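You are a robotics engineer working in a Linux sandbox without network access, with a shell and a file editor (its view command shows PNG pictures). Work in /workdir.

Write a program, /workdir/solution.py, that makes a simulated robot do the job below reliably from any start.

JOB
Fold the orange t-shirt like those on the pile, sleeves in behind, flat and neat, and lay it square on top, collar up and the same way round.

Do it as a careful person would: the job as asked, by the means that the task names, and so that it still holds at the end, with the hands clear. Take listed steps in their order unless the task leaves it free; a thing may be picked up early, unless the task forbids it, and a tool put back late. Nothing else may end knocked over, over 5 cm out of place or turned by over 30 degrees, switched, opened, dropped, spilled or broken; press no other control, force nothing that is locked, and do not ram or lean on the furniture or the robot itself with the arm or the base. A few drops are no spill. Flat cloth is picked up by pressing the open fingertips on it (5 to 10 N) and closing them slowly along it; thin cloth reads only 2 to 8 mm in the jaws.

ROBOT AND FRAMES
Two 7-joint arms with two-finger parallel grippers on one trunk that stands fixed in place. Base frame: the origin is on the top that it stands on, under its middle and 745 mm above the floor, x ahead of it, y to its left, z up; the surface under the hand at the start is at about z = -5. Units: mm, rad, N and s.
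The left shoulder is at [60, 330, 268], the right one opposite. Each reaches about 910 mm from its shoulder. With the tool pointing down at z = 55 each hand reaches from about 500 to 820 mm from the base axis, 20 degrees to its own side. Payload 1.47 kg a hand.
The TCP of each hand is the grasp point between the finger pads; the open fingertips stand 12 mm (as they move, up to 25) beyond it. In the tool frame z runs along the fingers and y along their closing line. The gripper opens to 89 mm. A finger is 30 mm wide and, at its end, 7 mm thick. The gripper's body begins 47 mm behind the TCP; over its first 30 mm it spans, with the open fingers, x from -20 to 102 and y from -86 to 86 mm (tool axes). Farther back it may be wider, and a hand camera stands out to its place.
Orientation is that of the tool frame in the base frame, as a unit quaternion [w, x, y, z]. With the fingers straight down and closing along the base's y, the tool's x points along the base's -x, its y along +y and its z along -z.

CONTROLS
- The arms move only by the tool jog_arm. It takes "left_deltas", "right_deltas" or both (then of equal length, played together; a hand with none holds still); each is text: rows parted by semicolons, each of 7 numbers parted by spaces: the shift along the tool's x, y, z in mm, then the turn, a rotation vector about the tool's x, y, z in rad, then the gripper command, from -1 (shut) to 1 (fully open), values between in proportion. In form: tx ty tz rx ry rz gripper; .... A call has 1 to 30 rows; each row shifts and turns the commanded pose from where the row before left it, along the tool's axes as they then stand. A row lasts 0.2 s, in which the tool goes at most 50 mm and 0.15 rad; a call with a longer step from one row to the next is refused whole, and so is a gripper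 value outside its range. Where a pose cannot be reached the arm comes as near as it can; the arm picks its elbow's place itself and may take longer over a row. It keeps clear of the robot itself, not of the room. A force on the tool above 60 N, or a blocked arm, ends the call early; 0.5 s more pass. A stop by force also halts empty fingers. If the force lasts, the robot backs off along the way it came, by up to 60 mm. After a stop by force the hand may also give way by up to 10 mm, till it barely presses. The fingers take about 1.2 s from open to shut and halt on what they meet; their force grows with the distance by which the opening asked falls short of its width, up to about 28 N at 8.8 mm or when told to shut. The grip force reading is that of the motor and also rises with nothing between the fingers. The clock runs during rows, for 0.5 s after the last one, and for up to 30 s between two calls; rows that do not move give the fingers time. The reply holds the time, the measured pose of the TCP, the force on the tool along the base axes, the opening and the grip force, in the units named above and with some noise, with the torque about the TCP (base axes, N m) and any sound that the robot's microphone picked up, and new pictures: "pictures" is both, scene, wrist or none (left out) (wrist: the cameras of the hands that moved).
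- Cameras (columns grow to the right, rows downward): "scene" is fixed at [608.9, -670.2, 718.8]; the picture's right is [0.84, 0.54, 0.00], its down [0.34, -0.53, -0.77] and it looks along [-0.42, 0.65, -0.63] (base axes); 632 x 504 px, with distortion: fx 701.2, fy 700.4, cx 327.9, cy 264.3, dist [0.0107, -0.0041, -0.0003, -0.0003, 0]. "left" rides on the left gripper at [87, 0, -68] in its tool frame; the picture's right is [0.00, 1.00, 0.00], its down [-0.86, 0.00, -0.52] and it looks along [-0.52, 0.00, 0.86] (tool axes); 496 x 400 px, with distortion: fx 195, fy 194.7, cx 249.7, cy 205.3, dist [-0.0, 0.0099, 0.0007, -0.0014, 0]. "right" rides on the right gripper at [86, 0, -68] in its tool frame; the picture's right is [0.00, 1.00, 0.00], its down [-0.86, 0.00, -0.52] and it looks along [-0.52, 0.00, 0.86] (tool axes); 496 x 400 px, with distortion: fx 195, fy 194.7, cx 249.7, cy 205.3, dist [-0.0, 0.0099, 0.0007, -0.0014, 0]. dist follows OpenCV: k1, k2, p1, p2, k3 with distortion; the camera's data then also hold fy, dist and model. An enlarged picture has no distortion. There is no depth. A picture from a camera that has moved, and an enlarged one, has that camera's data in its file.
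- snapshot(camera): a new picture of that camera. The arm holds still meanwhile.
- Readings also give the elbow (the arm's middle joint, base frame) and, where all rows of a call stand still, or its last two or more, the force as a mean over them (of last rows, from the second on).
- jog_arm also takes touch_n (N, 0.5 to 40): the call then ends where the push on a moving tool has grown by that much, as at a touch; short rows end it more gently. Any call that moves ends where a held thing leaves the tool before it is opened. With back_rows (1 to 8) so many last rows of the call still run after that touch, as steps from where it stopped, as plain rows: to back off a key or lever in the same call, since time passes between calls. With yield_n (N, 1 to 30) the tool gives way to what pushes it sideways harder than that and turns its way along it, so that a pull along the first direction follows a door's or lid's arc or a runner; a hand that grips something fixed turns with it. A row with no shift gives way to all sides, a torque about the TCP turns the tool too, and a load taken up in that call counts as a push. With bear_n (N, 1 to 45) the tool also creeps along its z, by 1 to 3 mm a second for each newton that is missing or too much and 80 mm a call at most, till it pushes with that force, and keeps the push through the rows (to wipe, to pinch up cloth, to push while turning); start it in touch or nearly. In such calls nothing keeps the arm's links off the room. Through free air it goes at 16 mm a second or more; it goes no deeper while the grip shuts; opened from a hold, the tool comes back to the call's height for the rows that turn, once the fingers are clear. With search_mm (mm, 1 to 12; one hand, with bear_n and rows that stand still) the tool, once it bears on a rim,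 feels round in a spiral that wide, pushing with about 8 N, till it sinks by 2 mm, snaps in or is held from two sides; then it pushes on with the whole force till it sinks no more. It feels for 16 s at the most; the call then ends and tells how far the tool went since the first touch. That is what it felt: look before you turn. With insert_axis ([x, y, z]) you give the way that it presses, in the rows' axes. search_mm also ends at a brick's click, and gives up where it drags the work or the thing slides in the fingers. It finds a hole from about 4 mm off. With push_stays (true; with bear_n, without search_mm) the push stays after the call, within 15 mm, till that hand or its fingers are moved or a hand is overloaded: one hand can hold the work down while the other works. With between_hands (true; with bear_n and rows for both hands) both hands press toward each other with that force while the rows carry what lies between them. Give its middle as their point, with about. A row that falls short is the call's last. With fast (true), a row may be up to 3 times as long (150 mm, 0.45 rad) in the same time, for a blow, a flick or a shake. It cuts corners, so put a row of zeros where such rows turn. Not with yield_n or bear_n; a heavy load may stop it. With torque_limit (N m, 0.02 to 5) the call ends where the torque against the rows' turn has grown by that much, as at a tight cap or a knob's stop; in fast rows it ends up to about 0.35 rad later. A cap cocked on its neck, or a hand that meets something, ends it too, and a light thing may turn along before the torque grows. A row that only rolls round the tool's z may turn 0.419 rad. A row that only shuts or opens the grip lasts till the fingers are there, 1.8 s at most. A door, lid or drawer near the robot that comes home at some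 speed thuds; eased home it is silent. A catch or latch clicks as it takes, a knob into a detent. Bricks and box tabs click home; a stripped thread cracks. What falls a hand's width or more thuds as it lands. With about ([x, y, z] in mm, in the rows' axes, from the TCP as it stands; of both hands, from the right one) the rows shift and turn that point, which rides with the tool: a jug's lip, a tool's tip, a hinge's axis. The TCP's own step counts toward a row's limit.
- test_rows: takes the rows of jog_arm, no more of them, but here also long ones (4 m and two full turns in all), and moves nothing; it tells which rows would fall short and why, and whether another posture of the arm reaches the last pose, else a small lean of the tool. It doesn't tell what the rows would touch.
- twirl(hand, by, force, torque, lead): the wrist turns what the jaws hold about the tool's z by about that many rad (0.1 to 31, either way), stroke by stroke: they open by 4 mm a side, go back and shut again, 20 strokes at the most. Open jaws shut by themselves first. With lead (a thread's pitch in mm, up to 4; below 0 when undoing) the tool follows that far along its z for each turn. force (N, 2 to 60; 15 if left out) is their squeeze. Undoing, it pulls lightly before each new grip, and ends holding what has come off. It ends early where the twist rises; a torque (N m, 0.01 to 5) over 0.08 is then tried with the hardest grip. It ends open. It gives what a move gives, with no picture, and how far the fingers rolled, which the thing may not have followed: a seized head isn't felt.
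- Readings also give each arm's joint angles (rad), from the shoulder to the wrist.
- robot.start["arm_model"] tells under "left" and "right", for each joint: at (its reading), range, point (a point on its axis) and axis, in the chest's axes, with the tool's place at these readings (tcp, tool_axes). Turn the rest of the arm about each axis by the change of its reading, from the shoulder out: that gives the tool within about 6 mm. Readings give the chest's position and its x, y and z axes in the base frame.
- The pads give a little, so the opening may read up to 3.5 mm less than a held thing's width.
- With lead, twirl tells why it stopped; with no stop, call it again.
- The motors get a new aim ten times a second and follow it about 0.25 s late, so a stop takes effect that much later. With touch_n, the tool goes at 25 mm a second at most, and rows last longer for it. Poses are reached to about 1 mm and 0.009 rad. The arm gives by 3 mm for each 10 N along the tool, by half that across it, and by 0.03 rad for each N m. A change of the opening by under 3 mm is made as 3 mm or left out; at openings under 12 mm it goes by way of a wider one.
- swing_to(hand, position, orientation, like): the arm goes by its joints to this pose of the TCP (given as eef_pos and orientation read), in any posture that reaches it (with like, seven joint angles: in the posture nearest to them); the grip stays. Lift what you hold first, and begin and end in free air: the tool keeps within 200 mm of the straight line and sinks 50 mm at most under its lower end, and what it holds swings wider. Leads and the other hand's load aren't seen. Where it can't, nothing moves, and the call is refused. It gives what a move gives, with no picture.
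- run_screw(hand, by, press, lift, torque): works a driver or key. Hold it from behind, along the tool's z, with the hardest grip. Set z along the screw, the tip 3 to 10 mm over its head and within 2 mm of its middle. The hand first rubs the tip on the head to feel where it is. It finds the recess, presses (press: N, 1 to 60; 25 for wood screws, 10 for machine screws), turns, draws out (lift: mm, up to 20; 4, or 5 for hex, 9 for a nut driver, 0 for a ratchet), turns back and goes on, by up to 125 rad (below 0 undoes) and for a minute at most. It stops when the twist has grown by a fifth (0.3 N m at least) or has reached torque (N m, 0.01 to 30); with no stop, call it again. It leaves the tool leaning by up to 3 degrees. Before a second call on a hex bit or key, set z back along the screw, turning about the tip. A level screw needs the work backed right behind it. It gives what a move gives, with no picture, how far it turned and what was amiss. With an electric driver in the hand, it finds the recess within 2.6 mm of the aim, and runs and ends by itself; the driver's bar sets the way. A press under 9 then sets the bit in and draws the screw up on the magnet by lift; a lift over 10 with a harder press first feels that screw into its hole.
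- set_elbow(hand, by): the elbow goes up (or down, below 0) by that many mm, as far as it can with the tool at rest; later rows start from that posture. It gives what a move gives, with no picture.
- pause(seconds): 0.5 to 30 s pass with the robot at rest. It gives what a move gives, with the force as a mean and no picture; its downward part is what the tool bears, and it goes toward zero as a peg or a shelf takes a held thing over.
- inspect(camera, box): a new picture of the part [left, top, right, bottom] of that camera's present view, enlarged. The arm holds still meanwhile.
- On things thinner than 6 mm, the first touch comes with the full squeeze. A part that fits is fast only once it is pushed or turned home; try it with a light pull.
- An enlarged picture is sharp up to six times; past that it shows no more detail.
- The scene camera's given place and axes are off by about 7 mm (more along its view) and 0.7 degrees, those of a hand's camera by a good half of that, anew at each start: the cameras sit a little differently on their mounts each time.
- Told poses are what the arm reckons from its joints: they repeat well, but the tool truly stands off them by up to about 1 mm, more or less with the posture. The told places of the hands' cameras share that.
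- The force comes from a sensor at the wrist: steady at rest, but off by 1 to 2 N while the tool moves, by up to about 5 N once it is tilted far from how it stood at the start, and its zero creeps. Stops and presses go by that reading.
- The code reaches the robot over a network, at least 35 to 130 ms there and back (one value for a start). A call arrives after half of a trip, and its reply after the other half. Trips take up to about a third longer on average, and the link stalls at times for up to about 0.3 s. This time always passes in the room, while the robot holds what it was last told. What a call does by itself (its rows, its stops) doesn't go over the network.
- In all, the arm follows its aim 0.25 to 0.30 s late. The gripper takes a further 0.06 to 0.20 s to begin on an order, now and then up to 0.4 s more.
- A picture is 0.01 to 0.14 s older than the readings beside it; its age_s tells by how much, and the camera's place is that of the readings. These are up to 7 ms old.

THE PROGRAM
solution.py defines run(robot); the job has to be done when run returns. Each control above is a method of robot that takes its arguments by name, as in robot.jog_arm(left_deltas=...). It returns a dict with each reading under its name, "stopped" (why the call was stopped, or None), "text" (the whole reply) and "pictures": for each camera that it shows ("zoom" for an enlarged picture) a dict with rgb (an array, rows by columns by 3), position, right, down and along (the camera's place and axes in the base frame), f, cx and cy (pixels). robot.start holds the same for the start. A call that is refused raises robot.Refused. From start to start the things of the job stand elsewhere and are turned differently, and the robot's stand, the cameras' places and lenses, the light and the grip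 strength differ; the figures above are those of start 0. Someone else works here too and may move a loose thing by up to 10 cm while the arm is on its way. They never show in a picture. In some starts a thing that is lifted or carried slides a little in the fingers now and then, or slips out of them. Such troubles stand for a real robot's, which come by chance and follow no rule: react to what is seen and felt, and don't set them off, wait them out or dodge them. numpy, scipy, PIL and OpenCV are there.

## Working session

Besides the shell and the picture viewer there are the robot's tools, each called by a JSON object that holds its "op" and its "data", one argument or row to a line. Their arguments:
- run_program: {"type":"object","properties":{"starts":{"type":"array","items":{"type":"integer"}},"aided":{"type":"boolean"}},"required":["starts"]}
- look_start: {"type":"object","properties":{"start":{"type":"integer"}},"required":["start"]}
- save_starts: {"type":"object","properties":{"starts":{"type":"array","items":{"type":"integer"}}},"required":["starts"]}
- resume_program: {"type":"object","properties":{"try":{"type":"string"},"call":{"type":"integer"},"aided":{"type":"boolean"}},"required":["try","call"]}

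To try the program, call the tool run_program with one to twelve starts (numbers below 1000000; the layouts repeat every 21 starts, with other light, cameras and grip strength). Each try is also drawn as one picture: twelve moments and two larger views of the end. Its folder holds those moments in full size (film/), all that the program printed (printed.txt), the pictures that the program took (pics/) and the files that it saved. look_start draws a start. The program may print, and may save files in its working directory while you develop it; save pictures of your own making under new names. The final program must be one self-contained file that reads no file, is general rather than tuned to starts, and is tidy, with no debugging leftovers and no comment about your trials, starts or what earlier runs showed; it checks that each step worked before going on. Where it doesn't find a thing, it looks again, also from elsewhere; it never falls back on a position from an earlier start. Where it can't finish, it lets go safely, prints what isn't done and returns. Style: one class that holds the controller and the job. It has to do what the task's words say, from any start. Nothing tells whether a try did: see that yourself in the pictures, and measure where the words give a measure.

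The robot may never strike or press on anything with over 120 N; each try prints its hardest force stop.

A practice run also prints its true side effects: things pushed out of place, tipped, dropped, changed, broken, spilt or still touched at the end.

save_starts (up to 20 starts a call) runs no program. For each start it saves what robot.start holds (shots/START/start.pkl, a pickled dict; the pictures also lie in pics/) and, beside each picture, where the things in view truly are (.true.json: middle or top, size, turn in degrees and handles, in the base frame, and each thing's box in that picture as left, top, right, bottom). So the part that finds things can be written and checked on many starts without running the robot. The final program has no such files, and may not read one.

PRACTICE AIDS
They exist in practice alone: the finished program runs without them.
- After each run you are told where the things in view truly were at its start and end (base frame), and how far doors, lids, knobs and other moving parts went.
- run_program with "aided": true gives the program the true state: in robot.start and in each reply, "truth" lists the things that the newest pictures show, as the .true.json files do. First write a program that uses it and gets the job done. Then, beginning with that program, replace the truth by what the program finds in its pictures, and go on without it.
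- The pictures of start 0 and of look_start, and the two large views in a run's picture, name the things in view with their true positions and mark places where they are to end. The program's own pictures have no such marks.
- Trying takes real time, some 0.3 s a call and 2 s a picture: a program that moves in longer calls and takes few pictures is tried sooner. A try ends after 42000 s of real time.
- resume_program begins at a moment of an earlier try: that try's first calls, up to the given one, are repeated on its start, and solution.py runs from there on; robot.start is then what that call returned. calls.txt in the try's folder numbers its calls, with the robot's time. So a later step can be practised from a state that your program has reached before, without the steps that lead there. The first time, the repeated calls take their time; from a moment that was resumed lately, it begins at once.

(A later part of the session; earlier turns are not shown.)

```bash
cd /workdir && cat src/c_arm.py
```

```text
class ShirtFolder:
    """The controller of both arms and the steps of the job. A step that fails raises RuntimeError."""

    def __init__(self, robot):
        self.robot = robot
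        self.reading = robot.start
        self.random = np.random.default_rng(0)
        models = [robot.start["arm_model"][name] for name in NAMES]
        self.model_angles = np.array([model["at"] for model in models])
        self.model_range = np.array([model["range"] for model in models])
        self.model_pivots = unit(np.array([model["axis"] for model in models]))
        self.model_tool = np.array([model["tool_axes"] for model in models]).swapaxes(1, 2)
        self.model_places = np.array([[*model["point"], model["tcp"]] for model in models]) + robot.start["chest position"]
        self.model_places[:, 7] += TIP * self.model_tool[..., 2]
        self.shoulder = self.model_places[:, 1]
        self.lens = [robot.start["pictures"][name] for name in NAMES]
        self.mount, self.white = np.zeros((2, 6)), np.zeros((2, 2))
        self.table_z, self.pile_height = -5.0, 40.0
        self.edges = self.walls = np.zeros((0, 3))
        self.pile = self.pile_half = self.pile_shape = None
        self.shirt = self.frame = self.face_up = None
        self.under_way = {}
        self.state = [self.read_state(hand) for hand in HANDS]

    # ---------------------------------------------------------------- the arms' geometry, for arrays of hands too

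    def azimuth(self, hand, place):
        return heading(place[..., :2] - self.shoulder[hand, :2])

    def tips(self, track):
        return track[..., :3] + self.table_z * UP

    def chain(self, hand, joints):
        """At some joint angles: the places of the joints and fingertips, the joints' axes and the tool's axes."""
        turns = rotations((joints - self.model_angles[hand])[..., None] * self.model_pivots[hand])
        for joint in range(1, 7):
            turns[..., joint, :, :] = turns[..., joint - 1, :, :] @ turns[..., joint, :, :]
        links = dot(turns, np.diff(self.model_places[hand], axis=-2)[..., None, :])
        places = self.shoulder[hand][..., None, :] + np.cumsum(np.insert(links, 0, 0, axis=-2), axis=-2)
        return places, dot(turns, self.model_pivots[hand][..., None, :]), turns[..., 6, :, :] @ self.model_tool[hand]

    def follow(self, hand, joints, tips, axes, free=np.ones((7, 1))):
        """The joint angles one step on toward a pose, by the least motion of the free joints, as the robot picks it."""
        places, pivots, tool = self.chain(hand, joints)
        miss = np.concatenate([(tips - places[..., 7, :]) / 300, np.cross(tool, axes, axis=-2).sum(-1) / 2], -1)
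        effects = np.concatenate([np.cross(pivots, places[..., 7:, :] - places[..., :7, :]) / 300, pivots], -1) * free
        step = (effects @ np.linalg.solve(effects.swapaxes(-1, -2) @ effects + 1e-3 * np.eye(6), miss[..., None]))[..., 0]
        return joints + step / np.maximum(norm(step) / 0.7, 1)[..., None]

    def posture(self, hand, waypoints):
        """The joint angles with which an arm takes up waypoints, its elbow up."""
        joints = np.zeros_like(waypoints[..., :7]) + (0, -0.2, 0, 1.9, 0, 1.3, 0)
        joints[..., 0] = -SIDES[hand] * self.azimuth(hand, waypoints) - waypoints[..., 7]
        joints[..., 2] = waypoints[..., 7]
        joints[..., 6] = SIDES[hand] * (waypoints[..., 3] - self.azimuth(hand, waypoints))
        axes = tool_axes(self.lean(hand, waypoints))
        for _ in range(6):
            joints = self.follow(hand, joints, self.tips(waypoints), axes, np.arange(7)[:, None] != 2)
        return joints

    def lean(self, hand, track):
        """The track with the tool leant toward or away from the shoulder as far as reaching it takes."""
        track, out = track.copy(), toward(self.azimuth(hand, track))
        tips = self.tips(track) - self.shoulder[hand]
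        for _ in range(5):
            angle, outward = norm(track[..., 4:6]), dot(track[..., 4:6], out)
            level = norm(tips[..., :2] - TOOL * np.sinc(angle / np.pi)[..., None] * track[..., 4:6]) - WRIST * np.cos(outward)
            rise = tips[..., 2] + TOOL * np.cos(angle) - WRIST * np.sin(outward)
            nearest, farthest = (np.sqrt(np.maximum(span ** 2 - rise ** 2, 110 ** 2)) for span in (160, 628))
            track[..., 4:6] += np.clip((level - np.clip(level, nearest, farthest)) / TOOL, -0.2, 0.2)[..., None] * out
        return track

    def body(self, hand, joints, opening):
        """The centres of the balls around an arm, and the room that it has to fixed things."""
        places, pivots, tool = self.chain(hand, joints)
        balls = HAND_BALLS[:, :3] + np.multiply.outer(opening, HAND_BALLS[:, 4:] * (0, 1, 0))
        joint, link, along, inward, _ = ARM_BALLS.T
        off = (pivots[..., link, :] * along[:, None] + pivots[..., joint, :] * inward[:, None]) * SIDES[hand][..., None, None]
        centres = np.concatenate([places[..., 7:, :] + balls @ tool.swapaxes(-1, -2), places[..., joint, :] - off], -2)
        own, other = self.shoulder[hand][..., None, :], self.shoulder[1 - hand][..., None, :]
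        heights, order = centres[..., 2] - self.table_z + 12, np.arange(len(RADII))
        gaps = [np.where(order > 1, heights, np.inf),
                np.maximum(self.to_pile(centres[..., :2]), heights - self.pile_height) + 8,
                np.where(order < len(HAND_BALLS), to_rod(centres, own * (1 - UP), own) - 75, np.inf),
                *(to_rod(centres, *ends) - radius for *ends, radius in ((other * (1 - UP), other, 75), *TRUNK)),
                *(wall[2] - centres[..., :2] @ wall[:2] - 20 for wall in self.walls)]
        return centres, (np.min(gaps, 0) - RADII).min(-1)

    def sweep(self, hand, track):
        """What body gives, for an arm that plays a track; nearing a joint's limit or a lock counts as a lack of room."""
        legs = np.abs(np.diff(track, axis=0))
        sizes = np.maximum(norm(legs[..., :3]) / 50, legs[..., 3] / 0.35)
        joints = [self.posture(hand, track[0])]
        track = self.lean(hand, subdivide(track, [int(size.max()) + 1 for size in sizes]))
        for tips, axes in zip(self.tips(track)[1:], tool_axes(track)[1:]):
            joints.append(self.follow(hand, joints[-1], tips, axes))
        joints = np.array(joints)
        centres, room = self.body(hand, joints, track[..., 6])
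        to_limits = np.minimum(joints - self.model_range[hand, :, 0], self.model_range[hand, :, 1] - joints).min(-1)
        to_lock = np.hypot(np.sin(joints[..., 1]), np.maximum(np.cos(joints[..., 2]), 0))
        return centres, np.min([room, 200 * to_limits - 16, 120 * to_lock - 50, 100 * joints[..., 5] + 5], axis=0)

    def rooms(self, hands, jobs, leeway):
        """For many jobs: the least room of each arm, between the arms, and around cloth that both hold.

        Leaning for the sake of reach and working low at the table's edge count as a lack of room.
        """
        centres, rooms = self.sweep(hands, jobs)
        most_lean = np.where(np.minimum.accumulate(jobs[..., 6]) > 0, 0.17, 0.55) + 0.3 * min(leeway, 1)
        to_reach = 35 - 35 * (norm(self.lean(hands, jobs) - jobs) / most_lean) ** 1.5
        rooms = np.concatenate([rooms, to_reach, self.on_table(jobs[..., :2]) + jobs[..., 2]]).min(0)
        if hands.shape[1] == 1:
            other = self.shoulder[1 - hands, None]
            return np.c_[rooms, (to_rod(centres, other, other + 550 * UP) - 72 - RADII).min((0, 3))]
        cloth = self.to_stands(np.linspace(jobs[..., 0, :2], jobs[..., 1, :2], 7)).min((0, 1)) + 25
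        return np.c_[rooms, room_between(centres[:, :, 0], centres[:, :, 1]).min(0), cloth]

    def assign(self, jobs, leeway=1.0):
        """Gives each of several like jobs to the hands that have the most room for it.

        Where room is short it tries other elbow postures and, within a leeway, turns and leans of the tools.
        Returns a plan for each job: its cost, its least room and each hand's track.
        """
        count, width = len(jobs), jobs[0].shape[1]
        choices = np.tile(mesh(*[HANDS] * (width + 1)).reshape(-1, width + 1), (count, 1))
        hands, family = (choices[:, :1] + np.arange(width)) % 2, np.arange(len(choices)).reshape(count, -1)
        plain = np.repeat(np.stack(jobs, 1), family.shape[1], 1)
        roll = plain[..., 3] - self.azimuth(hands, plain)
        middle = (roll.min(0) + roll.max(0)) / 2
        turn = np.pi * (np.floor(-middle / np.pi) + choices[:, 1:])
        plain[..., 3] += turn
        tracks, changes = plain.copy(), np.zeros((len(choices), width, 5))
        cost, room = np.full((2, len(choices)), np.inf)
        tried, trials = family.ravel(), changes.copy()
        for _ in range(4 + 8 // count):
            varied = plain[:, tried]
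            varied[..., 4:6] *= 1 - np.minimum(0.5 * leeway * np.abs(trials[..., 3:4]), 1)
            varied[..., 3:6] += leeway * trials[..., :3] * (0.3, 0.12, 0.12)
            varied[..., 7] = 0.7 * trials[..., 4]
            rooms = self.rooms(hands[tried], varied, leeway)
            costs = cramp(rooms).sum(1) + (trials ** 2 @ (9, 6, 6, 8, 0.5) + 0.2 * np.abs(middle + turn)[tried]).sum(1)
            for trial, which in enumerate(tried):
                if costs[trial] < cost[which]:
                    cost[which], room[which] = costs[trial], rooms[trial].min()
                    tracks[:, which], changes[which] = varied[:, trial], trials[trial]
            leaders = np.take_along_axis(family, np.argsort(cost[family])[:, :2], 1)
            tried = leaders[cost[leaders[:, 0]] > 2].ravel()
            if not tried.size:
                break
            tried = np.repeat(tried, max(2, 40 // len(tried)))
            steps = self.random.normal(0, 0.8, changes[tried].shape) * (self.random.random(changes[tried].shape) < 0.35)
            trials = np.clip(changes[tried] + steps, -1.8, 1.8)
        return [(cost[best], room[best], dict(zip(hands[best].tolist(), tracks[:, best].swapaxes(0, 1))))
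                for best in leaders[:, 0]]

    def stops(self, hand, goal):
        """Waypoints for a hand's swings: where it stands, its goal, places over these, and places where it may wait."""
        state, roll = self.state[hand], np.clip(goal[3] - self.azimuth(hand, goal), -1.6, 1.6)
        eased = way(state, state[2], state[3], elbow=np.clip(state[7], -1, 1))
        return np.array([state, goal, raised(goal, 260), raised(eased, 200), raised(eased, 420)]
                        + [way(self.shoulder[hand, :2] + reach * toward(angle), 625 - 0.3 * reach, angle + roll)
                           for reach, angles in ((215, np.linspace(-1.2, 1.6, 6)), (400, np.array([0.8, 1.4, 2.0])))
                           for angle in SIDES[hand] * angles])

    # ---------------------------------------------------------------- moving

    def read(self, hand, name):
        return np.array(self.reading[f"{NAMES[hand]}_{name}"], float)

    def read_pose(self, hand):
        return self.read(hand, "eef_pos"), Rotation.from_quat(np.roll(self.read(hand, "orientation"), -1)).as_matrix()

    def read_state(self, hand):
        """The waypoint at which the hand stands, its yaw unwound as the last joint is."""
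        position, axes = self.read_pose(hand)
        tilt = unit(axes[:2, 2]) * np.arccos(np.clip(-axes[2, 2], -1, 1))
        yaw = heading(Rotation.from_rotvec([-tilt[1], tilt[0], 0]).apply(axes[:, 0]))
        tip, opening, joints = position + TIP * axes[:, 2], self.read(hand, "opening"), self.read(hand, "joint angles")
        yaw = wrap(yaw, self.azimuth(hand, tip) + SIDES[hand] * joints[6])
        return way(tip, tip[2] - self.table_z, yaw, tilt, opening if opening > 18 else 0, joints[2])

    def rows(self, tracks, step, turn):
        """Cuts tracks into rows of equal duration: the TCP's place, its axes and the opening at each."""
        parts = 10
        dense = {hand: self.lean(hand, subdivide(np.array([self.state[hand], *track]), parts))
                 for hand, track in tracks.items()}
        cost = 1e-6
        for path in dense.values():
            turns = Rotation.from_matrix(tool_axes(path))
            cost = np.maximum(cost, norm(np.diff(path[:, :3], axis=0)) / step)
            cost = np.maximum(cost, (turns[:-1].inv() * turns[1:]).magnitude() / turn)
        clock = np.r_[0, np.cumsum(cost)]
        legs = [np.linspace(a, b, int(np.ceil(b - a)) + 1)[1:] for a, b in zip(clock[::parts], clock[parts::parts])]
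        rows = {}
        for hand, path in dense.items():
            path = np.stack([np.interp(np.concatenate(legs), clock, column) for column in path.T], -1)
            axes = tool_axes(path)
            openings = np.repeat([waypoint[6] for waypoint in tracks[hand]], [len(leg) for leg in legs])
            rows[hand] = list(zip(self.tips(path) - TIP * axes[:, :, 2], axes, openings))
        return rows

    def deltas(self, hand, rows):
        """Rows as the text that jog_arm takes."""
        position, axes = self.read_pose(hand)
        lines = []
        for next_position, next_axes, opening in rows:
            values = [*(next_position - position) @ axes, *Rotation.from_matrix(axes.T @ next_axes).as_rotvec(),
                      min(opening / 44.5 - 1, 1)]
            lines.append(" ".join(f"{value:.4f}" for value in values))
            position, axes = next_position, next_axes
        return ";".join(lines)

    def command(self, control, **arguments):
        """Calls a control that moves the robot, and notes where the hands then stand."""
        try:
            self.reading = control(**arguments)
        except self.robot.Refused as refusal:
            raise RuntimeError(str(refusal)) from refusal
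        self.state = [self.read_state(hand) for hand in HANDS]
        if self.reading["stopped"]:
            raise RuntimeError(self.reading["stopped"])

    def move(self, tracks, step=42.0, turn=0.125, **options):
        """Plays the hands' tracks together from where they stand."""
        rows = self.rows(tracks, step, turn)
        for first in range(0, len(next(iter(rows.values()))), 30):
            part = {hand: listed[first:first + 30] for hand, listed in rows.items()}
            self.command(self.robot.jog_arm, **options,
                         **{NAMES[hand] + "_deltas": self.deltas(hand, part[hand]) for hand in part})
            if "bear_n" not in options and any(norm(self.read_pose(hand)[0] - part[hand][-1][0]) > 15 for hand in part):
                raise RuntimeError("a move fell short")

    def swing(self, hand, waypoint):
        """Swings an empty hand to a waypoint. Tells whether the robot took the order."""
        axes = tool_axes(self.lean(hand, waypoint))
        try:
            self.command(self.robot.swing_to, hand=NAMES[hand], position=(self.tips(waypoint) - TIP * axes[:, 2]).tolist(),
                         orientation=np.roll(Rotation.from_matrix(axes).as_quat(), 1).tolist(),
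                         like=self.posture(hand, waypoint).tolist())
        except RuntimeError as trouble:
            if not isinstance(trouble.__cause__, self.robot.Refused):
                raise
            return False
        return True

    def swing_rooms(self, hand, postures):
        """The room along an arm's swing from each of its postures to each, with the other arm in each of its own."""
        centres, room = self.body(hand, np.linspace(postures[hand][:, None], postures[hand][None], 14), self.state[hand][6])
        waiting, _ = self.body(1 - hand, postures[1 - hand], self.state[1 - hand][6])
        tips = centres[..., :2, :].mean(-2)
        room = np.min([room, tips[..., 2] - self.table_z - 80, 200 - to_rod(tips, tips[0], tips[-1] + 1)], axis=0)
        return np.minimum(room[..., None], room_between(centres[..., None, :, :], waiting))

    def approach(self, tracks):
        """Swings the empty hands in turn to the starts of their tracks; a hand without one gets out of the way."""
        goals = [tracks[hand][0] if hand in tracks else state for hand, state in enumerate(self.state)]
        self.settle([opened(raised(state, HOVER), min(state[6], goal[6])) for state, goal in zip(self.state, goals)])
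        stops = [self.stops(hand, goals[hand]) for hand in HANDS]
        postures = [np.vstack([self.read(hand, "joint angles"), self.posture(hand, stops[hand][1:])]) for hand in HANDS]
        count = len(stops[0])
        start, end, other = np.indices((count,) * 3)
        costs, final = np.full((count ** 2 + 1,) * 2, np.inf), []
        for hand, (stride, other_stride) in enumerate(((count, 1), (1, count))):
            room, turn = self.swing_rooms(hand, postures), np.abs(postures[hand][:, None] - postures[hand]).max(-1)
            free = room.min(0) > min(room[0, 0, 0, 0] - 5, -10)
            costs[start * stride + other * other_stride, end * stride + other * other_stride] = np.where(
                free, 3 + turn[..., None] + cramp(room - 10).mean(0) + cramp(room).max(0), np.inf)
            if hand in tracks:
                final.append(np.where(turn[1] < 0.03, 1, np.inf))
            else:
                waiting, _ = self.body(hand, postures[hand], self.state[hand][6])
                between = room_between(self.sweep(1 - hand, tracks[1 - hand])[0][:, None], waiting).min(0)
                final.append(np.where((stops[hand][:, 2] > 400) & (between > 0), 5 * cramp(between / 3), np.inf))
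        costs[:-1, -1] = np.add.outer(*final).ravel()
        here = 0
        while (onward := dijkstra(costs.T, indices=count ** 2, return_predecessors=True)[1][here]) != count ** 2:
            if onward < 0:
                raise RuntimeError("there is no free way for the arms")
            hand = int(onward // count == here // count)
            if self.swing(hand, stops[hand][divmod(onward, count)[hand]]):
                here = onward
            else:
                costs[here, onward] = np.inf
        self.settle([opened(state, goal[6]) for state, goal in zip(self.state, goals)])

    def settle(self, waypoints):
        """Moves each hand to a waypoint close by, unless it is there."""
        tracks = {hand: [waypoints[hand]] for hand in HANDS if norm(waypoints[hand] - self.state[hand]) > 4}
        if tracks:
            self.move(tracks)

    def touch(self, place, start, end):
        """The height at which shut fingertips, going down between two heights, touch something."""
        jobs = [np.array([[way(place, height, yaw)] for height in (start + 50, start, max(end, 0))]) for yaw in (0, QUARTER)]
        tracks = min(self.assign(jobs, 0), key=lambda plan: plan[0])[2]
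        (hand, track), = tracks.items()
        self.approach(tracks)
        self.move({hand: track[1:2]})
        try:
            self.move({hand: [way(place, end, track[0, 3])]}, step=3, touch_n=3)
        except RuntimeError:
            height = self.state[hand][2]
            self.move({hand: track[:1]})
            return height
        raise RuntimeError("the fingers felt nothing where a surface should be")
```

```bash
cd /workdir && cat src/d_see.py
```

```text
    # ---------------------------------------------------------------- seeing

    def tint(self, shots, places, height):
        """How much warmer and greener than the table the shots, as (hand, picture), show places on average."""
        points = at_height(places, self.table_z + height)
        seen = np.array([tints(picture, camera_of(picture, self.mount[hand]), points) - self.white[hand]
                         for hand, picture in shots])
        return np.nansum(seen, 0) / np.maximum(np.isfinite(seen).sum(0), 1)

    def warmth(self, shots, centre, half, height):
        """A map from above: its cells' places, and how warm in colour the things on the table are there."""
        places = centre + mesh(*[np.linspace(-half, half, 500)] * 2)
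        return places, self.tint(shots, places, height)[..., 0] * (self.on_table(places) > 5)

    def on_table(self, places):
        return np.min(self.edges[:, 2] - places @ self.edges[:, :2].T, axis=-1, initial=1e3)

    def to_pile(self, places):
        if self.pile is None:
            return np.full(places.shape[:-1], np.inf)
        return outside_box(to_frame(self.pile, places), self.pile_half + 8)

    def to_stands(self, places):
        return np.min([norm(places) - 58, *(norm(places - at[:2]) - 68 for at in self.shoulder)], axis=0)

    def to_things(self, places):
        return np.minimum(self.to_stands(places), self.to_pile(places))

    def survey(self):
        """Turns both hands high over the table to see all of it, and the walls. Returns the shots."""
        shots = []
        if self.reading is self.robot.start:
            shots += enumerate(self.lens)
        else:
            inward = self.random.uniform(0.1, 0.4)
            self.approach({hand: way(at[:2] + (300, -inward * at[1]), 450, -2.4, opening=89)[None]
                           for hand, at in enumerate(self.shoulder)})
        starts = list(self.state)
        for share in (0.8, 0.4, 0, -0.4):
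            self.move({hand: [way(start, 450, share * np.copysign(np.pi, start[3]), opening=89)] * 2
                       for hand, start in enumerate(starts)}, pictures="wrist")
            shots += [(hand, self.reading["pictures"][NAMES[hand]]) for hand in HANDS]
        return shots

    def find_pile(self, shots):
        """Finds the pile's rough place. Returns its outline."""
        places, warmth = self.warmth(shots, np.array([200, 0]), 900, self.pile_height)
        outline = outline_of(places, warmth < -0.33)
        if outline is None:
            raise RuntimeError("no pile of folded shirts is in sight")
        self.pile, self.pile_half = fit_box(outline, 0)
        return outline

    def read_room(self, shots):
        """Finds the cameras' colour casts, the pile's rough place, the table's edges and the walls."""
        ahead = at_height(mesh(np.arange(150, 450, 10.0), np.arange(-300, 300, 10.0)), self.table_z)
        for hand in HANDS:
            seen = [tints(picture, camera_of(picture), ahead) for taker, picture in shots if taker == hand]
            self.white[hand] = np.nanmedian(seen, axis=(0, 1, 2))
        pile = self.find_pile(shots)
        self.find_table(shots, np.vstack([pile + 15 * unit(pile - self.pile[:2])]
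                                         + [shoulder[:2] + box((30, 30)) for shoulder in self.shoulder]))
        walls = []
        for side, edge in enumerate(self.edges):
            span = np.linspace(-self.edges[side - 1, 2], self.edges[side - 3, 2], 40)
            beyond = turned(mesh(edge[2] + np.arange(40, 140, 10), span), heading(edge))
            tint = self.tint(shots, beyond, 0)
            if np.mean(tint[..., 1] - tint[..., 0] / 2 > 0.07) > max(0.15, 3 * np.mean(tint[..., 0] > 0.2)):
                walls.append(edge + [0, 0, 15])
        self.walls = np.reshape(walls, (-1, 3))

    def find_table(self, shots, inner):
        """Fits the table's edges, and with them how each camera sits on its mount, to the edges in the shots."""
        edges = [edges_of(picture) for _, picture in shots]

        def landed(mounts, which=0):
            return np.vstack([land(camera_of(picture, mounts[hand]), rays[which], self.table_z)
                              for (hand, picture), rays in zip(shots, edges)])

        def misses(guess):
            points = landed(guess[5:].reshape(2, 6))
            return (dot(points, toward(guess[0] + sides * QUARTER)) - guess[1 + sides]) / far

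        told = np.zeros((2, 6))
        normals = heading(landed(told, 1) - landed(told)) - QUARTER
        eyes = np.repeat([picture["position"] for _, picture in shots], [len(rays[0]) for rays in edges], axis=0)
        far = np.maximum(norm(at_height(landed(told), self.table_z) - eyes) / 500, 1) ** 1.5
        guess = np.r_[rectangle_around(landed(told), normals, inner), told.ravel()]
        sides = np.round((normals - guess[0]) / QUARTER).astype(int) % 4
        kept = (np.abs(misses(guess)) < 18) & (np.abs(wrap(normals - guess[0], 0, QUARTER)) < 0.12)
        doubt = np.r_[0.1, [30] * 4, [3] * 12]
        fit = least_squares(lambda trial: np.r_[0.6 * np.arcsinh(misses(trial)[kept] / 2), (trial - guess) / doubt],
                            guess, max_nfev=12).x
        self.edges = np.c_[toward(fit[0] + QUARTER * np.arange(4)), fit[1:5]]
        self.mount = fit[5:].reshape(2, 6)

    def viewpoint(self, places):
        """The hand and the waypoint from which its camera sees some places best from above."""
        centre = (places.min(0) + places.max(0)) / 2
        shifts = np.arange(-240, 241, 60)
        grid = mesh(shifts, shifts, (330, 400, 470), np.arange(-4, 5) * np.pi / 6, (0, 0.15, 0.3)).reshape(-1, 5)
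        ways = opened(np.c_[grid[:, :4], grid[:, 4:] * toward(grid[:, 3]), np.zeros((len(grid), 2))], 89)
        axes = tool_axes(ways)
        ways[:, :2] += centre - (axes @ CAMERA)[:, :2]
        rays = (at_height(places, 0.0) - (ways[:, :3] + axes @ CAMERA)[:, None]) @ axes @ CAMERA_AXES.T
        sight = np.minimum(in_view(pixels_of(self.lens[0], rays)).min(1), 10) - 0.06 * norm(grid[:, :2])
        ways, sight = ways[np.argsort(-sight)[:900]], -np.sort(-sight)[:900]
        found = []
        for hand in HANDS:
            merit = (sight - cramp(self.sweep(hand, ways[None])[1][0] - 15) - 400 * norm(self.lean(hand, ways) - ways)
                     - 1.5 * np.abs(ways[:, 3] - self.state[hand][3]) + 0.01 * ways[:, 2]
                     - 0.01 * norm(ways[:, :2] - self.shoulder[hand, :2]))
            found.append((merit.max(), hand, ways[merit.argmax()]))
        return max(found)[1:]

    def look(self, places, height=4.0, margin=50.0):
        """Takes an enlarged picture of some places from above and returns it as a map of warmth."""
        centre = (places.min(0) + places.max(0)) / 2
        places = places[np.argmax(places @ toward(np.arange(16) * np.pi / 8).T, axis=0)]
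        hand, waypoint = self.viewpoint(places)
        self.approach({hand: waypoint[None]})
        position, axes = self.read_pose(hand)
        around = at_height(places + margin * unit(places - centre), self.table_z)
        pixels = pixels_of(self.lens[hand], ((around - position) @ axes - CAMERA - TIP * UP) @ CAMERA_AXES.T)
        part = np.clip([pixels.min(0), pixels.max(0)], 0, (495, 325)).astype(int).ravel().tolist()
        picture = self.robot.inspect(camera=NAMES[hand], box=part)["pictures"]["zoom"]
        return self.warmth([(hand, picture)], centre, np.abs(around[:, :2] - centre).max() + 30, height)
```

```bash
cd /workdir && cat src/e_job.py
```

```text
    def see_shirt(self, places, height=4.0):
        """Looks where the shirt should be, and on until all of it shows. Returns the last map."""
        for _ in range(4):
            cells, warmth = self.look(places, height)
            outline = outline_of(cells, warmth > 0.45)
            if outline is None:
                outline = self.find_shirt(self.survey())
            elif depth_in(cv2.convexHull(places.astype(np.float32)), outline[::5]).min() > -35:
                break
            places = outline + 20 * unit(outline - centroid(outline))
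        else:
            raise RuntimeError("the orange shirt does not come into full view")
        inside = depth_in(outline[::4], cells[::4, ::4].reshape(-1, 2)) > 6
        self.shirt = outline
        self.face_up = np.mean(warmth[::4, ::4].ravel()[inside] < 0.2) * area(outline) > 300
        return cells, warmth

    def find_shirt(self, shots):
        places, warmth = self.warmth(shots, np.array([200, 0]), 900, 10)
        outline = outline_of(places, warmth > 0.4)
        if outline is None:
            raise RuntimeError("no orange shirt is in sight")
        return outline

    def see_pile(self):
        """Measures the pile's top shirt; its frame heads toward the collar."""
        for _ in range(4):
            places, warmth = self.look(to_base(self.pile, box(self.pile_half + 25)), self.pile_height - 10)
            outline = outline_of(places, warmth < -0.3)
            if outline is None:
                self.find_pile(self.survey())
                continue
            pile, half = fit_box(outline, 0)
            shifted = norm(pile[:2] - self.pile[:2])
            pile, half = fit_box(outline, pile[2] + QUARTER * np.argmax(half))
            points = to_frame(pile, outline)
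            ends = points[np.abs(points[:, 1]) < 0.7 * half[1], 0]
            neckline_ahead = np.ptp(ends[ends > 0]) > np.ptp(ends[ends < 0])
            self.pile, self.pile_half = pile + (0, 0, 0 if neckline_ahead else np.pi), half + 3
            self.pile_shape = to_frame(self.pile, outline)
            if shifted < 30:
                return
        raise RuntimeError("the pile does not come into full view")

    # ---------------------------------------------------------------- planning

    def site_costs(self, frames, footprint, pairs, wanted):
        """What frames cost by their heading, by how a footprint lies in them, and roughly by the hands' reach."""
        middle, frames = centroid(footprint), frames[:, None]
        cost = (5 * np.abs(wrap(frames[..., 2] - wanted)) + 0.02 * norm(to_base(frames, middle) - (380, 0)))[:, 0]
        for share, weight in ((1, 0.08), (0.8, 0.4), (0.5, 1.2)):
            ring = to_base(frames, along_outline(middle + share * (footprint - middle), 45))
            cost += (weight * cramp(self.on_table(ring) / 2 + 12) + 0.3 * cramp(self.to_things(ring))).sum(1)
        for pair in pairs:
            spots = to_base(frames, pair)
            reaches = norm(spots - self.shoulder[:, None, None, :2])
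            left, right = cramp(np.minimum((reaches - 170) / 2, (820 - reaches) / 4))
            to_walls = np.min(self.walls[:, 2] - spots @ self.walls[:, :2].T, axis=2, initial=1e3)
            cost += np.minimum(left + right[:, ::-1], right + left[:, ::-1])[:, 0] / 2
            cost += cramp(np.minimum(to_walls - 60, norm(spots) - 85)).sum(1) / 2
        return cost

    def site(self, footprint, pairs, tests, wanted, known=()):
        """The cost and the frame of the place where a footprint lies freely and the arms have room for their jobs.

        The footprint and the pairs of places that the hands must reach together are given in that frame, which
        should head as wanted. Each test tells what one of the jobs costs in each of several frames.
        """
        frames = mesh(np.arange(0, 700, 30.0), np.arange(-540, 541, 30.0), np.arange(32) * np.pi / 16).reshape(-1, 3)
        found = [(np.inf, None)]
        for count, spacing in ((30, 90), (90, 60), (40, 25), (40, 18), (30, 12), (30, 8), (30, 5)):
            if spacing < 50:
                leaders = np.repeat([frame for _, frame in found[:spacing // 3]], 30, axis=0)
                frames = leaders + self.random.normal(0, spacing, leaders.shape) * (1.3, 1.3, 0.006)
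            rough, spots = self.site_costs(frames, footprint, pairs, wanted), to_base(frames[:, None], np.vstack(pairs))
            batch, known, best = list(known), (), found[0][0]
            rough[rough > best - 5] = np.inf
            if spacing < 50:
                rough += self.random.uniform(0, 60, len(rough))
            while len(batch) < count and np.isfinite(rough).any():
                batch.append(frames[rough.argmin()])
                rough[norm(spots - spots[rough.argmin()]).max(1) < spacing] = np.inf
            frames, batch = frames[rough < 400], np.reshape(batch, (-1, 3))
            cost = self.site_costs(batch, footprint, pairs, wanted)
            for test in tests:
                if len(batch):
                    cost += test(batch)
                    cost, batch = cost[cost < best + 120], batch[cost < best + 120]
            found = sorted([*found, *zip(cost, batch)], key=lambda option: option[0])
        return found[0]

    def shape(self, folds):
        """The outline that the shirt should have after so many folds, in the frame of its hem."""
        half = self.pile_half[1] + 1
        if folds == 3:
            return along_outline(box((LENGTH / 4, half)) + (LENGTH / 4 - 20, 0), 4)
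        outline = along_outline(SHIRT, 4)
        for side in (1, -1)[:folds]:
            outline = along_outline(outline[side * outline[:, 1] < half], 4)
        return outline

    def next_fold(self, folds, outline, frame):
        """The job that makes the next fold in a shirt that has some outline in the frame of its hem."""
        if folds == 2:
            return placed(frame, fold_down(outline))
        places = to_base(frame, outline)
        places -= np.maximum(places @ self.edges[:, :2].T - self.edges[:, 2] + 17, 0) @ self.edges[:, :2]
        return placed(frame, fold_side(to_frame(frame, places), SIDES[folds] * (self.pile_half[1] - 1)))

    def trial(self, job, leeway):
        """The test for a site that plans a job, which is given as a function of the frame."""
        return lambda frames: [plan[0] for plan in self.assign([job(frame) for frame in frames], leeway)]

    def folding_site(self, arrival, known=()):
        """The cost and the frame of the best place to fold the shirt; arrival gives the job that lays it in a frame."""
        def departure(frames):
            packets = np.c_[to_base(frames, centroid(self.shape(3))), frames[:, 2] + np.pi]
            return np.minimum(self.tow_costs(packets, self.pile), 190)

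        folds = [self.trial(partial(self.next_fold, count, self.shape(count)), 0.8) for count in range(3)]
        pairs = [CORNERS, CORNERS + (LENGTH + 50, 0), np.array([HEM, SLEEVE]), np.array([HEM, SLEEVE]) * (1, -1)]
        return self.site(SHIRT * (1.05, 1), pairs, [self.trial(arrival, 1.0), *folds, departure], self.pile[2] + np.pi, known)

    def staging_site(self, footprint, pair, arrival, onward):
        """The cost and the frame of the best place to lay the shirt face up, to be turned over onto the onward site."""
        tests = [arrival, self.trial(lambda frame: hang_by_hem(frame, to_base(frame, CORNERS), onward, True), 0.7)]
        return self.site(footprint, [CORNERS, pair], tests, onward[2] + np.pi)

    def tow_routes(self, packet, goal, side, turn):
        """Ways to tow the folded shirt to a goal by one side: the cost, its frames, and how near the pile it is in each."""
        share, half = np.linspace(0, 1, 11)[:, None], self.pile_half
        out, tail = side * QUARTER, np.array([(along, -side * half[1]) for along in (-half[0], 0, half[0])])
        bends = [np.zeros(2)] + [length * toward(angle) for length in (120, 260) for angle in (0, 1.2, -1.2, 2.2, -2.2)]
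        pull, push, run_up = (np.array(choices)[:, None] for choices in zip(*itertools.product(bends, bends, ([0], [70]))))
        first, final = to_base(packet, tail[1]), to_base(goal, tail[1] - (0, 6 * side))
        last = final - run_up * toward(goal[2] + out)
        path = ((1 - share) ** 3 * first + 3 * share * (1 - share) ** 2 * (first + turned(pull, packet[2] + out))
                + 3 * share ** 2 * (1 - share) * (last - turned(push, goal[2] + out)) + share ** 3 * last)
        angles = packet[2] + turn * np.r_[share[:, 0], 1]
        frames = np.insert(np.insert(path, len(share), final, axis=1) - turned(tail[1], angles), 2, angles, axis=2)
        tails = to_base(frames[:, :, None], tail)
        steps = turned(np.diff(tails, axis=1), -(angles[1:, None] + angles[:-1, None]) / 2 - out)
        to_pile = self.to_pile(tails).min(2)
        cover = to_base(frames[:, 1:, None], along_outline(box((half[0], 70)) + tail[1] + (0, 70 * side), 50))
        room = np.minimum(self.to_stands(cover).min((1, 2)) - 15, self.on_table(tails[:, 1:]).min((1, 2)) + 15)
        pushed, skidded = np.maximum(-steps[..., 0], 0).sum((1, 2)), np.abs(steps[..., 1]).mean(2)
        cost = (2 * np.maximum(-room, 0) + 0.5 * pushed + 0.02 * np.abs(steps).sum((1, 2, 3))
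                + dot(skidded, 0.08 + 0.6 * (to_pile[:, 1:] < 30)) + abs(turn) * (5 + 40 * np.mean(to_pile < 30, 1)))
        return zip(cost, frames, np.clip(1.5 - to_pile / 70, 0, 1))

    def tows(self, packets, goals, outline, variety):
        """For pairs of frames, the best plan to tow a folded shirt of some outline from the first to the second."""
        waist, costs, jobs = outline[np.abs(outline[:, 0] - 10) < 15, 1], [], []
        step_up = way((0, 0), self.pile_height + 2, 0)
        for (packet, goal), side in itertools.product(zip(*np.broadcast_arrays(packets, goals)), (1, -1)):
            rise = np.vstack([scoop(side, (side * waist).max()), hoist(side, (side * waist).max())])
            least = wrap(goal[2] - packet[2])
            routes = sorted([*self.tow_routes(packet, goal, side, least),
                             *self.tow_routes(packet, goal, side, least - np.copysign(2 * np.pi, least))],
                            key=lambda route: route[0])
            for rank in range(variety):
                cost, frames, near = routes[rank + 200 * rank ** 3 // variety ** 3]
                beyond = np.r_[to_base(goal, (0, 5 * side)), frames[-1, 2]]
                costs.append(cost)
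                jobs.append(np.vstack([placed(packet, rise[:-1]) + self.on_pile(packet[:2]) * step_up,
                                       [placed(frame, rise[-1]) for frame in frames] + np.outer(CLIMB * near, step_up),
                                       placed(beyond, rise[-2::-1]) + self.on_pile(goal[:2]) * step_up]))
        plans = self.assign([job[:, None] for job in jobs], 0)
        totals = np.add(costs, [plan[0] for plan in plans]).reshape(-1, 2 * variety)
        return [(row.min(), *plans[2 * variety * pair + row.argmin()][1:]) for pair, row in enumerate(totals)]

    def tow_costs(self, packets, goals):
        return np.array([plan[0] for plan in self.tows(packets, goals, along_outline(box(self.pile_half), 10), 4)])

    # ---------------------------------------------------------------- handling cloth

    def on_pile(self, place):
        return self.to_pile(place) < -10

    def reach_for(self, plan):
        """Brings the hands over the places where a plan begins. Returns their tracks."""
        _, room, tracks = plan
        if room < -8:
            raise RuntimeError("the arms have no room for the next step")
        self.approach(tracks)
        self.under_way = tracks
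        return tracks

    def take_hold(self, job, leeway):
        """Pinches the cloth where a job begins. Returns the rest of each hand's track."""
        job[:3, :, 2] += self.pile_height * self.on_pile(job[0, :, :2])
        tracks = self.reach_for(self.assign([job], leeway)[0])
        empty = list(tracks)
        for wider in (0, 12, 26):
            spots = {hand: tracks[hand][1] + way((0, 0), 0, 0, opening=wider) for hand in empty}
            self.move({hand: [raised(spot, spot[2] + 25), spot] for hand, spot in spots.items()}, step=30)
            self.move({hand: [spot] * 4 + [opened(spot, 0)] for hand, spot in spots.items()}, bear_n=7)
            empty = [hand for hand in tracks if not self.holds(hand)]
            if not empty:
                return {hand: track[2:] for hand, track in tracks.items()}
            self.move({hand: [opened(self.state[hand], 26)] for hand in empty})
        raise RuntimeError("the fingers did not catch the cloth")

    def holds(self, hand):
        return 1.4 < self.read(hand, "opening") < 18

    def let_go(self):
        """Lays what the hands hold back by the way that they came, opens them and lifts them clear."""
        def try_move(tracks):
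            try:
                self.move(tracks)
            except RuntimeError as trouble:
                print(f"While letting go: {trouble}.")

        if any(self.holds(hand) for hand in self.under_way):
            ways = {hand: subdivide(track[2:], 4) for hand, track in self.under_way.items()}
            nearest = np.argmin(sum(norm(ways[hand][:, :3] - self.state[hand][:3]) for hand in ways))
            try_move({hand: opened(ways[hand][max(nearest - 1, 0)::-1], self.state[hand][6]) for hand in ways})
        self.under_way = {}
        try_move({hand: [opened(state, max(state[6], 40))] for hand, state in enumerate(self.state)})
        try_move({hand: [raised(state, HOVER + self.pile_height)] for hand, state in enumerate(self.state)})

    def attempt(self, step, *arguments):
        """Runs a step, and lets go safely if it fails. Tells whether it went through."""
        try:
            step(*arguments)
            return True
        except RuntimeError as trouble:
            print(f"Trouble in {step.__name__}: {trouble}.")
            self.let_go()
            return False

    # ---------------------------------------------------------------- the job

    def get_ready(self):
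        """Finds the table, the pile and the shirt, and feels the heights of the first two."""
        shots = self.survey()
        self.read_room(shots)
        self.shirt = self.find_shirt(shots)
        places = mesh(np.arange(200, 600, 25.0), np.arange(-400, 401, 25.0)).reshape(-1, 2)
        free = np.min([self.on_table(places), self.to_things(places), -depth_in(self.shirt, places)], axis=0)
        level = self.touch(places[np.argmax(np.minimum(free, 130) - 0.1 * norm(places - (400, 0)))], 60, -25)
        self.table_z += level
        self.state = [self.read_state(hand) for hand in HANDS]
        self.read_room(shots)
        self.pile_height = self.touch(self.pile[:2], 90, 10)
        self.see_pile()

    def lies_as(self, folds):
        """Whether the shirt, as last seen, lies as it should after so many folds. If so, its frame is kept."""
        shape = self.shape(folds)
        body = shape[np.abs(shape[:, 1]) < HEM[1] + 3]
        guess = self.frame + np.r_[centroid(self.shirt) - to_base(self.frame, centroid(shape)), 0]
        frame = fit_points(body, self.shirt, guess)
        missing = -depth_in(self.shirt, to_base(frame, body)).min()
        surplus = -depth_in(shape, to_frame(frame, self.shirt[::2])).min()
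        if missing > 32 or surplus > 25 or self.face_up != (folds == 3):
            return False
        self.frame = frame
        return True

    def trail_out(self, site):
        """Draws the heap out by its most jutting tip. Returns its two ends, the one that was held first."""
        middle = centroid(self.shirt)
        tip = self.shirt[np.argmax(norm(self.shirt - middle))]
        inward = heading(middle - tip)
        spot, ends = tip + 12 * toward(inward), np.array([(440, 0), (10, 0)])
        tests = [self.trial(lambda frame: hang_by_ends(to_base(frame, ends), site), 2.0),
                 self.trial(partial(trail, spot, inward), 2.5)]
        footprint = np.array([(-20, 0), (40, 100), (300, 70), (480, 0), (300, -70), (40, -100)])
        _, lane = self.site(footprint, [ends], tests, site[2] + QUARTER)
        self.move(self.take_hold(trail(spot, inward, lane), 2.5))
        self.see_shirt(to_base(lane, box((250, 140)) + (230, 0)))
        held = outermost(self.shirt, toward(lane[2]))
        return [held, self.shirt[np.argmax(norm(self.shirt - held))]]

    def free_hem(self, onward):
        """Hangs the shirt by two tips, and by others in turn, till they are the sleeves and the hem falls free."""
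        tips, footprint = np.array([(320, 205), (320, -205)]), np.array([(0, 180), (290, 180), (290, -180), (0, -180)])
        arrival = self.trial(lambda frame: hang_by_ends(to_base(frame, tips), frame), 2.0)
        _, site = self.staging_site(footprint, tips, arrival, onward)
        self.frame, ends = site, self.trail_out(site)
        for exchanged in (1, 0, 1, 0):
            spots = np.array([end + 10 * unit(self.shirt[norm(self.shirt - end) < 40].mean(0) - end) for end in ends])
            self.move(self.take_hold(hang_by_ends(spots, site), 2.5))
            self.see_shirt(to_base(site, [(-10, 200), (360, 260), (360, -260), (-10, -200)]))
            if find_hem(self.shirt, site[2]):
                self.face_up = True
                return
            ends = [outermost(self.shirt, toward(site[2] + 1.1 * side)) for side in (1, -1)]
            ends[exchanged] = outermost(self.shirt, -toward(site[2]))
        raise RuntimeError("the hem does not come free")

    def turn_over(self, hem, onward, onward_cost):
        """Lifts the shirt by its hem, shakes the sleeves down and lays it out: face down if it can, else face up."""
        cost, flip = np.inf, True
        if self.face_up:
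            cost, site = self.folding_site(partial(hang_by_hem, *hem, flip=True), [onward])
        if cost > onward_cost + 50:
            arrival = self.trial(partial(hang_by_hem, *hem, flip=not self.face_up), 1.0)
            detour, stage = self.staging_site(SHIRT, CORNERS + (LENGTH + 50, 0), arrival, onward)
            if cost > onward_cost + detour + 20:
                site, flip = stage, not self.face_up
        tracks = self.take_hold(hang_by_hem(*hem, site, flip), 1.0)
        self.frame = site
        self.move({hand: track[:-7] for hand, track in tracks.items()})
        self.move({hand: [track[-8] - way((0, 0), 70, 0), track[-8]] * 3 for hand, track in tracks.items()},
                  step=130, turn=0.38, fast=True)
        self.move({hand: track[-7:] for hand, track in tracks.items()})
        self.see_shirt(to_base(site, SHIRT))

    def spread(self):
        """Brings the shirt to lie flat on its face."""
        cost, onward = self.folding_site(lay_by_hem)
        self.see_shirt(self.shirt, 8)
        failures = 0
        for _ in range(8):
            hem = self.frame is not None and failures < 2 and find_hem(self.shirt, self.frame[2])
            if self.attempt(self.turn_over, hem, onward, cost) if hem else self.attempt(self.free_hem, onward):
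                failures = 0
                if hem and self.lies_as(0):
                    return
            else:
                failures += 1
                self.see_shirt(self.shirt, 8)
        raise RuntimeError("the shirt does not come to lie flat on its face")

    def fold_once(self, folds):
        self.move(self.take_hold(self.next_fold(folds, to_frame(self.frame, self.shirt), self.frame), 0.8), step=35)

    def fold(self):
        """Folds both sides in, and then the collar half over the hem half."""
        folds = 0
        for _ in range(6):
            self.attempt(self.fold_once, folds)
            self.see_shirt(to_base(self.frame, self.shape(folds + 1)), (8, 8, 14)[folds])
            if self.lies_as(folds + 1):
                folds += 1
            elif not self.lies_as(folds):
                break
            if folds == 3:
                return
        raise RuntimeError("a fold did not come out neatly")

    def packet(self):
        """The frame of the folded shirt, heading toward its collar."""
        return fit_box(self.shirt, self.frame[2] + np.pi)[0]

    def tow_plan(self, goal):
        return self.tows([self.packet()], goal, to_frame(self.packet(), self.shirt), 50)[0]

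    def line_up(self):
        """Where the pile is hard to get at from where the folded shirt lies, tows it to a better place first."""
        direct, room, _ = self.tow_plan(self.pile)
        if direct > 100 or room < 0:
            tests = [partial(self.tow_costs, goals=self.pile), partial(self.tow_costs, self.packet())]
            cost, stage = self.site(box(self.pile_half), [np.zeros((2, 2)), box(self.pile_half)[::2]], tests, self.pile[2])
            if cost < direct:
                self.attempt(self.tow, stage)
                self.see_shirt(to_base(stage, box(self.pile_half + 10)), 14)
                if not self.lies_as(3):
                    raise RuntimeError("the folded shirt came undone")

    def tow(self, goal):
        (hand, track), = self.reach_for(self.tow_plan(goal)).items()
        shut = np.argmin(track[:, 6]) + 1
        self.move({hand: track[1:shut]})
        if not self.holds(hand):
            raise RuntimeError("the fingers did not catch the folded shirt")
        try:
            self.move({hand: track[shut:]}, step=32)
        finally:
            self.frame[2] += self.state[hand][3] - track[0, 3]

    def stack(self):
        """Lays the folded shirt on the pile, and shifts it there till it lies square."""
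        self.see_pile()
        self.line_up()
        for _ in range(4):
            self.attempt(self.tow, self.pile)
            cells, warmth = self.see_shirt(to_base(self.pile, box(self.pile_half + 10)), self.pile_height + 8)
            rim = outline_of(cells, (warmth > 0.45) | (warmth < -0.3))
            bare = to_frame(self.pile, rim[depth_in(self.shirt, rim) < -8])
            if not self.on_pile(centroid(self.shirt)):
                self.see_shirt(self.shirt, 14)
            elif len(bare) > 30:
                back = fit_points(bare, self.pile_shape, np.zeros(3))
                self.pile = np.r_[to_base(self.pile, to_frame(back, np.zeros(2))), self.pile[2] - back[2]]
            if not self.lies_as(3):
                raise RuntimeError("the folded shirt came undone")
            points = to_frame(self.pile, self.shirt)
            overhang = np.r_[points.max(0) - self.pile_half, -points.min(0) - self.pile_half]
            if -18 < overhang.min() and overhang.max() < 15:
                return
        raise RuntimeError("the folded shirt does not come to lie square on the pile")

    def fold_and_stack(self):
        self.spread()
        self.fold()
        self.stack()

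    def do_job(self):
        if not any(self.attempt(self.get_ready) for _ in range(3)):
            print("Not done: the shirt and the pile could not both be found, so nothing is folded.")
        elif not any(self.attempt(self.fold_and_stack) for _ in range(ROUNDS)):
            print("Not done: the orange shirt does not lie neatly folded on the pile.")
        else:
            print("Done: the orange shirt lies folded on the pile.")
```

```bash
cd /workdir && cat src/z_dev.py; cat dev/build.sh dev/dr.sh; cat dev/exp.py | head -30; ls dev
```

```text
import pickle, os, sys, time, glob, traceback, json
class Tap:
    """counts and logs calls"""
    def __init__(s, robot):
        s.r = robot; s.start = robot.start; s.Refused = robot.Refused; s.n = 0; s.last = robot.start; s.t0 = time.time()
        s.out = open("log.txt", "w")
    def log(s, m): print(f"#{s.n} [{time.time()-s.t0:.0f}s t={s.last.get('t')}] {m}", file=s.out, flush=True)
    def __getattr__(s, name):
        def call(**kw):
            who = "<".join(f.name for f in traceback.extract_stack()[-2:-9:-1] if f.name not in ("command", "logged", "attempt"))[:40]
            s.n += 1
            try: r = getattr(s.r, name)(**kw)
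            except s.Refused as e: s.log(f"REFUSED {name} {e}"); raise
            s.last = r
            if "left_joint angles" in r:
                f = lambda v: " ".join(f"{x:.0f}" for x in v)
                sh = [x[x.find("("):] for x in r["text"].split("\n") if "out of reach" in x]
                s.log(f"  {who} {'STOP '+r['stopped'] if r['stopped'] else ''} " + " | ".join(f"{f(r[h+'_eef_pos'])} o={r[h+'_opening']} F={f(r[h+'_contact_force'])} q={' '.join(f'{x:.1f}' for x in r[h+'_joint angles'])}" for h in NAMES) + (f" SHORT {sh}" if sh else ""))
            return r
        return call
def tstr(r):
    for t in r.get("truth", []):
        if t["name"].startswith("orange"):
            return f"own={np.array(t['own_corners']).astype(int).tolist()} neck={np.array(t['neck']).astype(int).tolist()} open={t['lies_open']} top={t['top_z']}"
class Dev(ShirtFolder):
    k = 0
    def look(s, places, height=4.0, *a, **kw):
        out = super().look(places, height, *a, **kw); r = s.robot.last
        name = next(f.name for f in traceback.extract_stack()[-2::-1] if f.name not in ("see_shirt", "look"))
        s.k += 1; hand = min(HANDS, key=lambda h: norm(s.read_pose(h)[0] - r["pictures"]["zoom"]["position"]))
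        pickle.dump(dict(pic=r["pictures"]["zoom"], truth=r.get("truth"), hand=hand, places=places, height=height, n=s.robot.n, t=r.get("t"),
                         state={k: v for k, v in s.__dict__.items() if k not in ("robot", "lens")}), open(f"{s.k:02d}_{name}.pkl", "wb"))
        s.robot.log(f"LOOK {s.k:02d}_{name} z={s.table_z:.1f} {tstr(r)}")
        return out
    def reach_for(s, plan):
        s.robot.log(f"HOLD room={plan[1]:.0f} cost={plan[0]:.0f} " + " ".join(f"{h}:{np.round(v[0,:2]).tolist()} yaw={v[0,3]:.1f} tilt={norm(v[0,4:6]):.2f},{norm(v[-1,4:6]):.2f} j3={v[0,7]:.1f}" for h, v in plan[2].items()))
        return super().reach_for(plan)
    def site(s, *a):
        t0 = time.time(); out = super().site(*a); s.lastsite = out[1]
        s.robot.log(f"SITE {sys._getframe(1).f_code.co_name} cost={out[0]:.0f} {out[1].round(2)} {time.time()-t0:.0f}s"); return out
    def swing(s, hand, w):
        t = s.robot.last.get("t"); ok = super().swing(hand, w); d = np.abs(s.read(hand, "joint angles") - s.posture(hand, w)).max()
        if ok and d > 0.1: s.robot.log(f"POSTURE off by {d:.2f} wanted {s.posture(hand, w).round(1)}")
        return ok
    def command(s, control, **kw):
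        try: super().command(control, **kw)
        finally:
            B = [s.body(h, s.read(h, "joint angles"), s.state[h][6]) for h in HANDS]; r = [B[0][1], B[1][1], room_between(B[0][0], B[1][0])]
            if min(r) < 0: s.robot.log(f"TIGHT {np.round(r)}")
    def lies_as(s, folds):
        shape = s.shape(folds); ok = super().lies_as(folds); body = shape[np.abs(shape[:, 1]) < HEM[1] + 3]
        frame = fit_points(body, s.shirt, s.frame + np.r_[centroid(s.shirt) - to_base(s.frame, centroid(shape)), 0])
        s.robot.log(f"LIES {folds} {ok} miss={-depth_in(s.shirt, to_base(frame, body)).min():.0f} sur={-depth_in(shape, to_frame(frame, s.shirt)).min():.0f} up={s.face_up} {frame.round(2)}")
        return ok
    def attempt(s, step, *a):
        def logged(*a):
            try: step(*a)
            except RuntimeError as e: s.robot.log(f"TROUBLE {step.__name__}: {e}"); raise
        logged.__name__ = step.__name__
        if time.time() - s.robot.t0 > LIMIT: raise TimeoutError("dev limit")
        return super().attempt(logged, *a)
LIMIT = 4200
def run(robot):
    tap = Tap(robot); n = int(os.getcwd().split("start")[-1])
    try:
        if robot.start["t"] == 0: s = Exp(tap); s.vary(n); s.do_job()
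        else:
            d = pickle.load(open(glob.glob(f"/workdir/runs/{RESUME[n]}*.pkl")[0], "rb"))
            s = Exp.__new__(Exp); s.__dict__.update(d["state"]); s.robot = tap; tap.n = d["n"]
            s.lens = [pickle.load(open("/workdir/shots/0/start.pkl", "rb"))["pictures"][h] for h in NAMES]
            s.resumed(n)
    except Exception as e:
        tap.log("FAILED " + traceback.format_exc()); print("failed:", repr(e)[:150])
#!/bin/bash
cd /workdir; cat src/[a-y]_*.py src/z_dev.py dev/exp.py > solution.py; python3 -m py_compile solution.py; rm -rf __pycache__
cd /workdir; dev/build.sh; python3 dev/dry.py $@ 2>&1 | grep -v "^Done" | uniq | cut -c1-220 | tail -60; cd /tmp/mock; for i in ${@:-$(seq 0 19)}; do grep -H "WHY.*=" start$i/log.txt | sed 's/.log.txt.*WHY//' | head -4; done
RESUME = {}; ROUNDS = 1
class Exp(Dev):
    def vary(s, n): s.random = np.random.default_rng(n)
    def do_job(s):
        s.read_room(s.survey()); out = []; R = s.random; t0 = time.time()
        while time.time() - t0 < 420:
            mid = R.uniform((60, -350), (550, 350)); d = R.uniform(130, 260) * toward(R.uniform(-.3, 3.4))
            job = np.array([[way(p, R.choice([110, 200, 400, 520]), R.uniform(-3, 3)) for p in (mid + d, mid - d)]] * 2)
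            c, room, tr = s.assign([job])[0]
            if room < 22: continue
            try: s.approach(tr)
            except RuntimeError as e: continue
            for k in range(14):
                h = k % 2; w = s.state[h].copy(); o = s.state[1 - h]
                aim = np.r_[o[:2] + R.uniform(0, 1) * (s.shoulder[1 - h, :2] - o[:2]) + R.normal(0, 70, 2), R.uniform(10, 500)]
                if k >= 10: aim = np.r_[R.normal(0, 50), R.uniform(-330, 330), R.uniform(10, 400)]
                w[:3] += unit(aim - w[:3]) * min(norm(aim - w[:3]), 420)
                rows = s.rows({h: [w]}, 15, .1)[h][:30]
                try: r = s.robot.r.test_rows(**{NAMES[h] + "_deltas": s.deltas(h, rows)})
                except s.robot.Refused as e: print(e); continue
                out.append(dict(h=h, q=[s.read(g, "joint angles") for g in HANDS], rows=rows, text=r["text"], keys=list(r), z=s.table_z))
            pickle.dump(dict(out=out, start={k: v for k, v in s.robot.start.items()}), open("probe.pkl", "wb"))
        print(len(out))
__pycache__
balls.py
base.py
build.sh
coll.py
core.py
dr.sh
dry.py
ed.py
exp.py
exp024.py
exp040.py
exp052.py
exp054.py
exp055.py
exp060.py
fin.py
fitballs.py
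lib.py
m.png
m2.png
mock.py
mont.py
nullfit.py
own.py
pics.py
pile.py
pk.py
pl.sh
plan.py
probe.py
pv.py
res.py
rows.py
show.py
slv.py
surv.py
two.py
view.py
why.py
```

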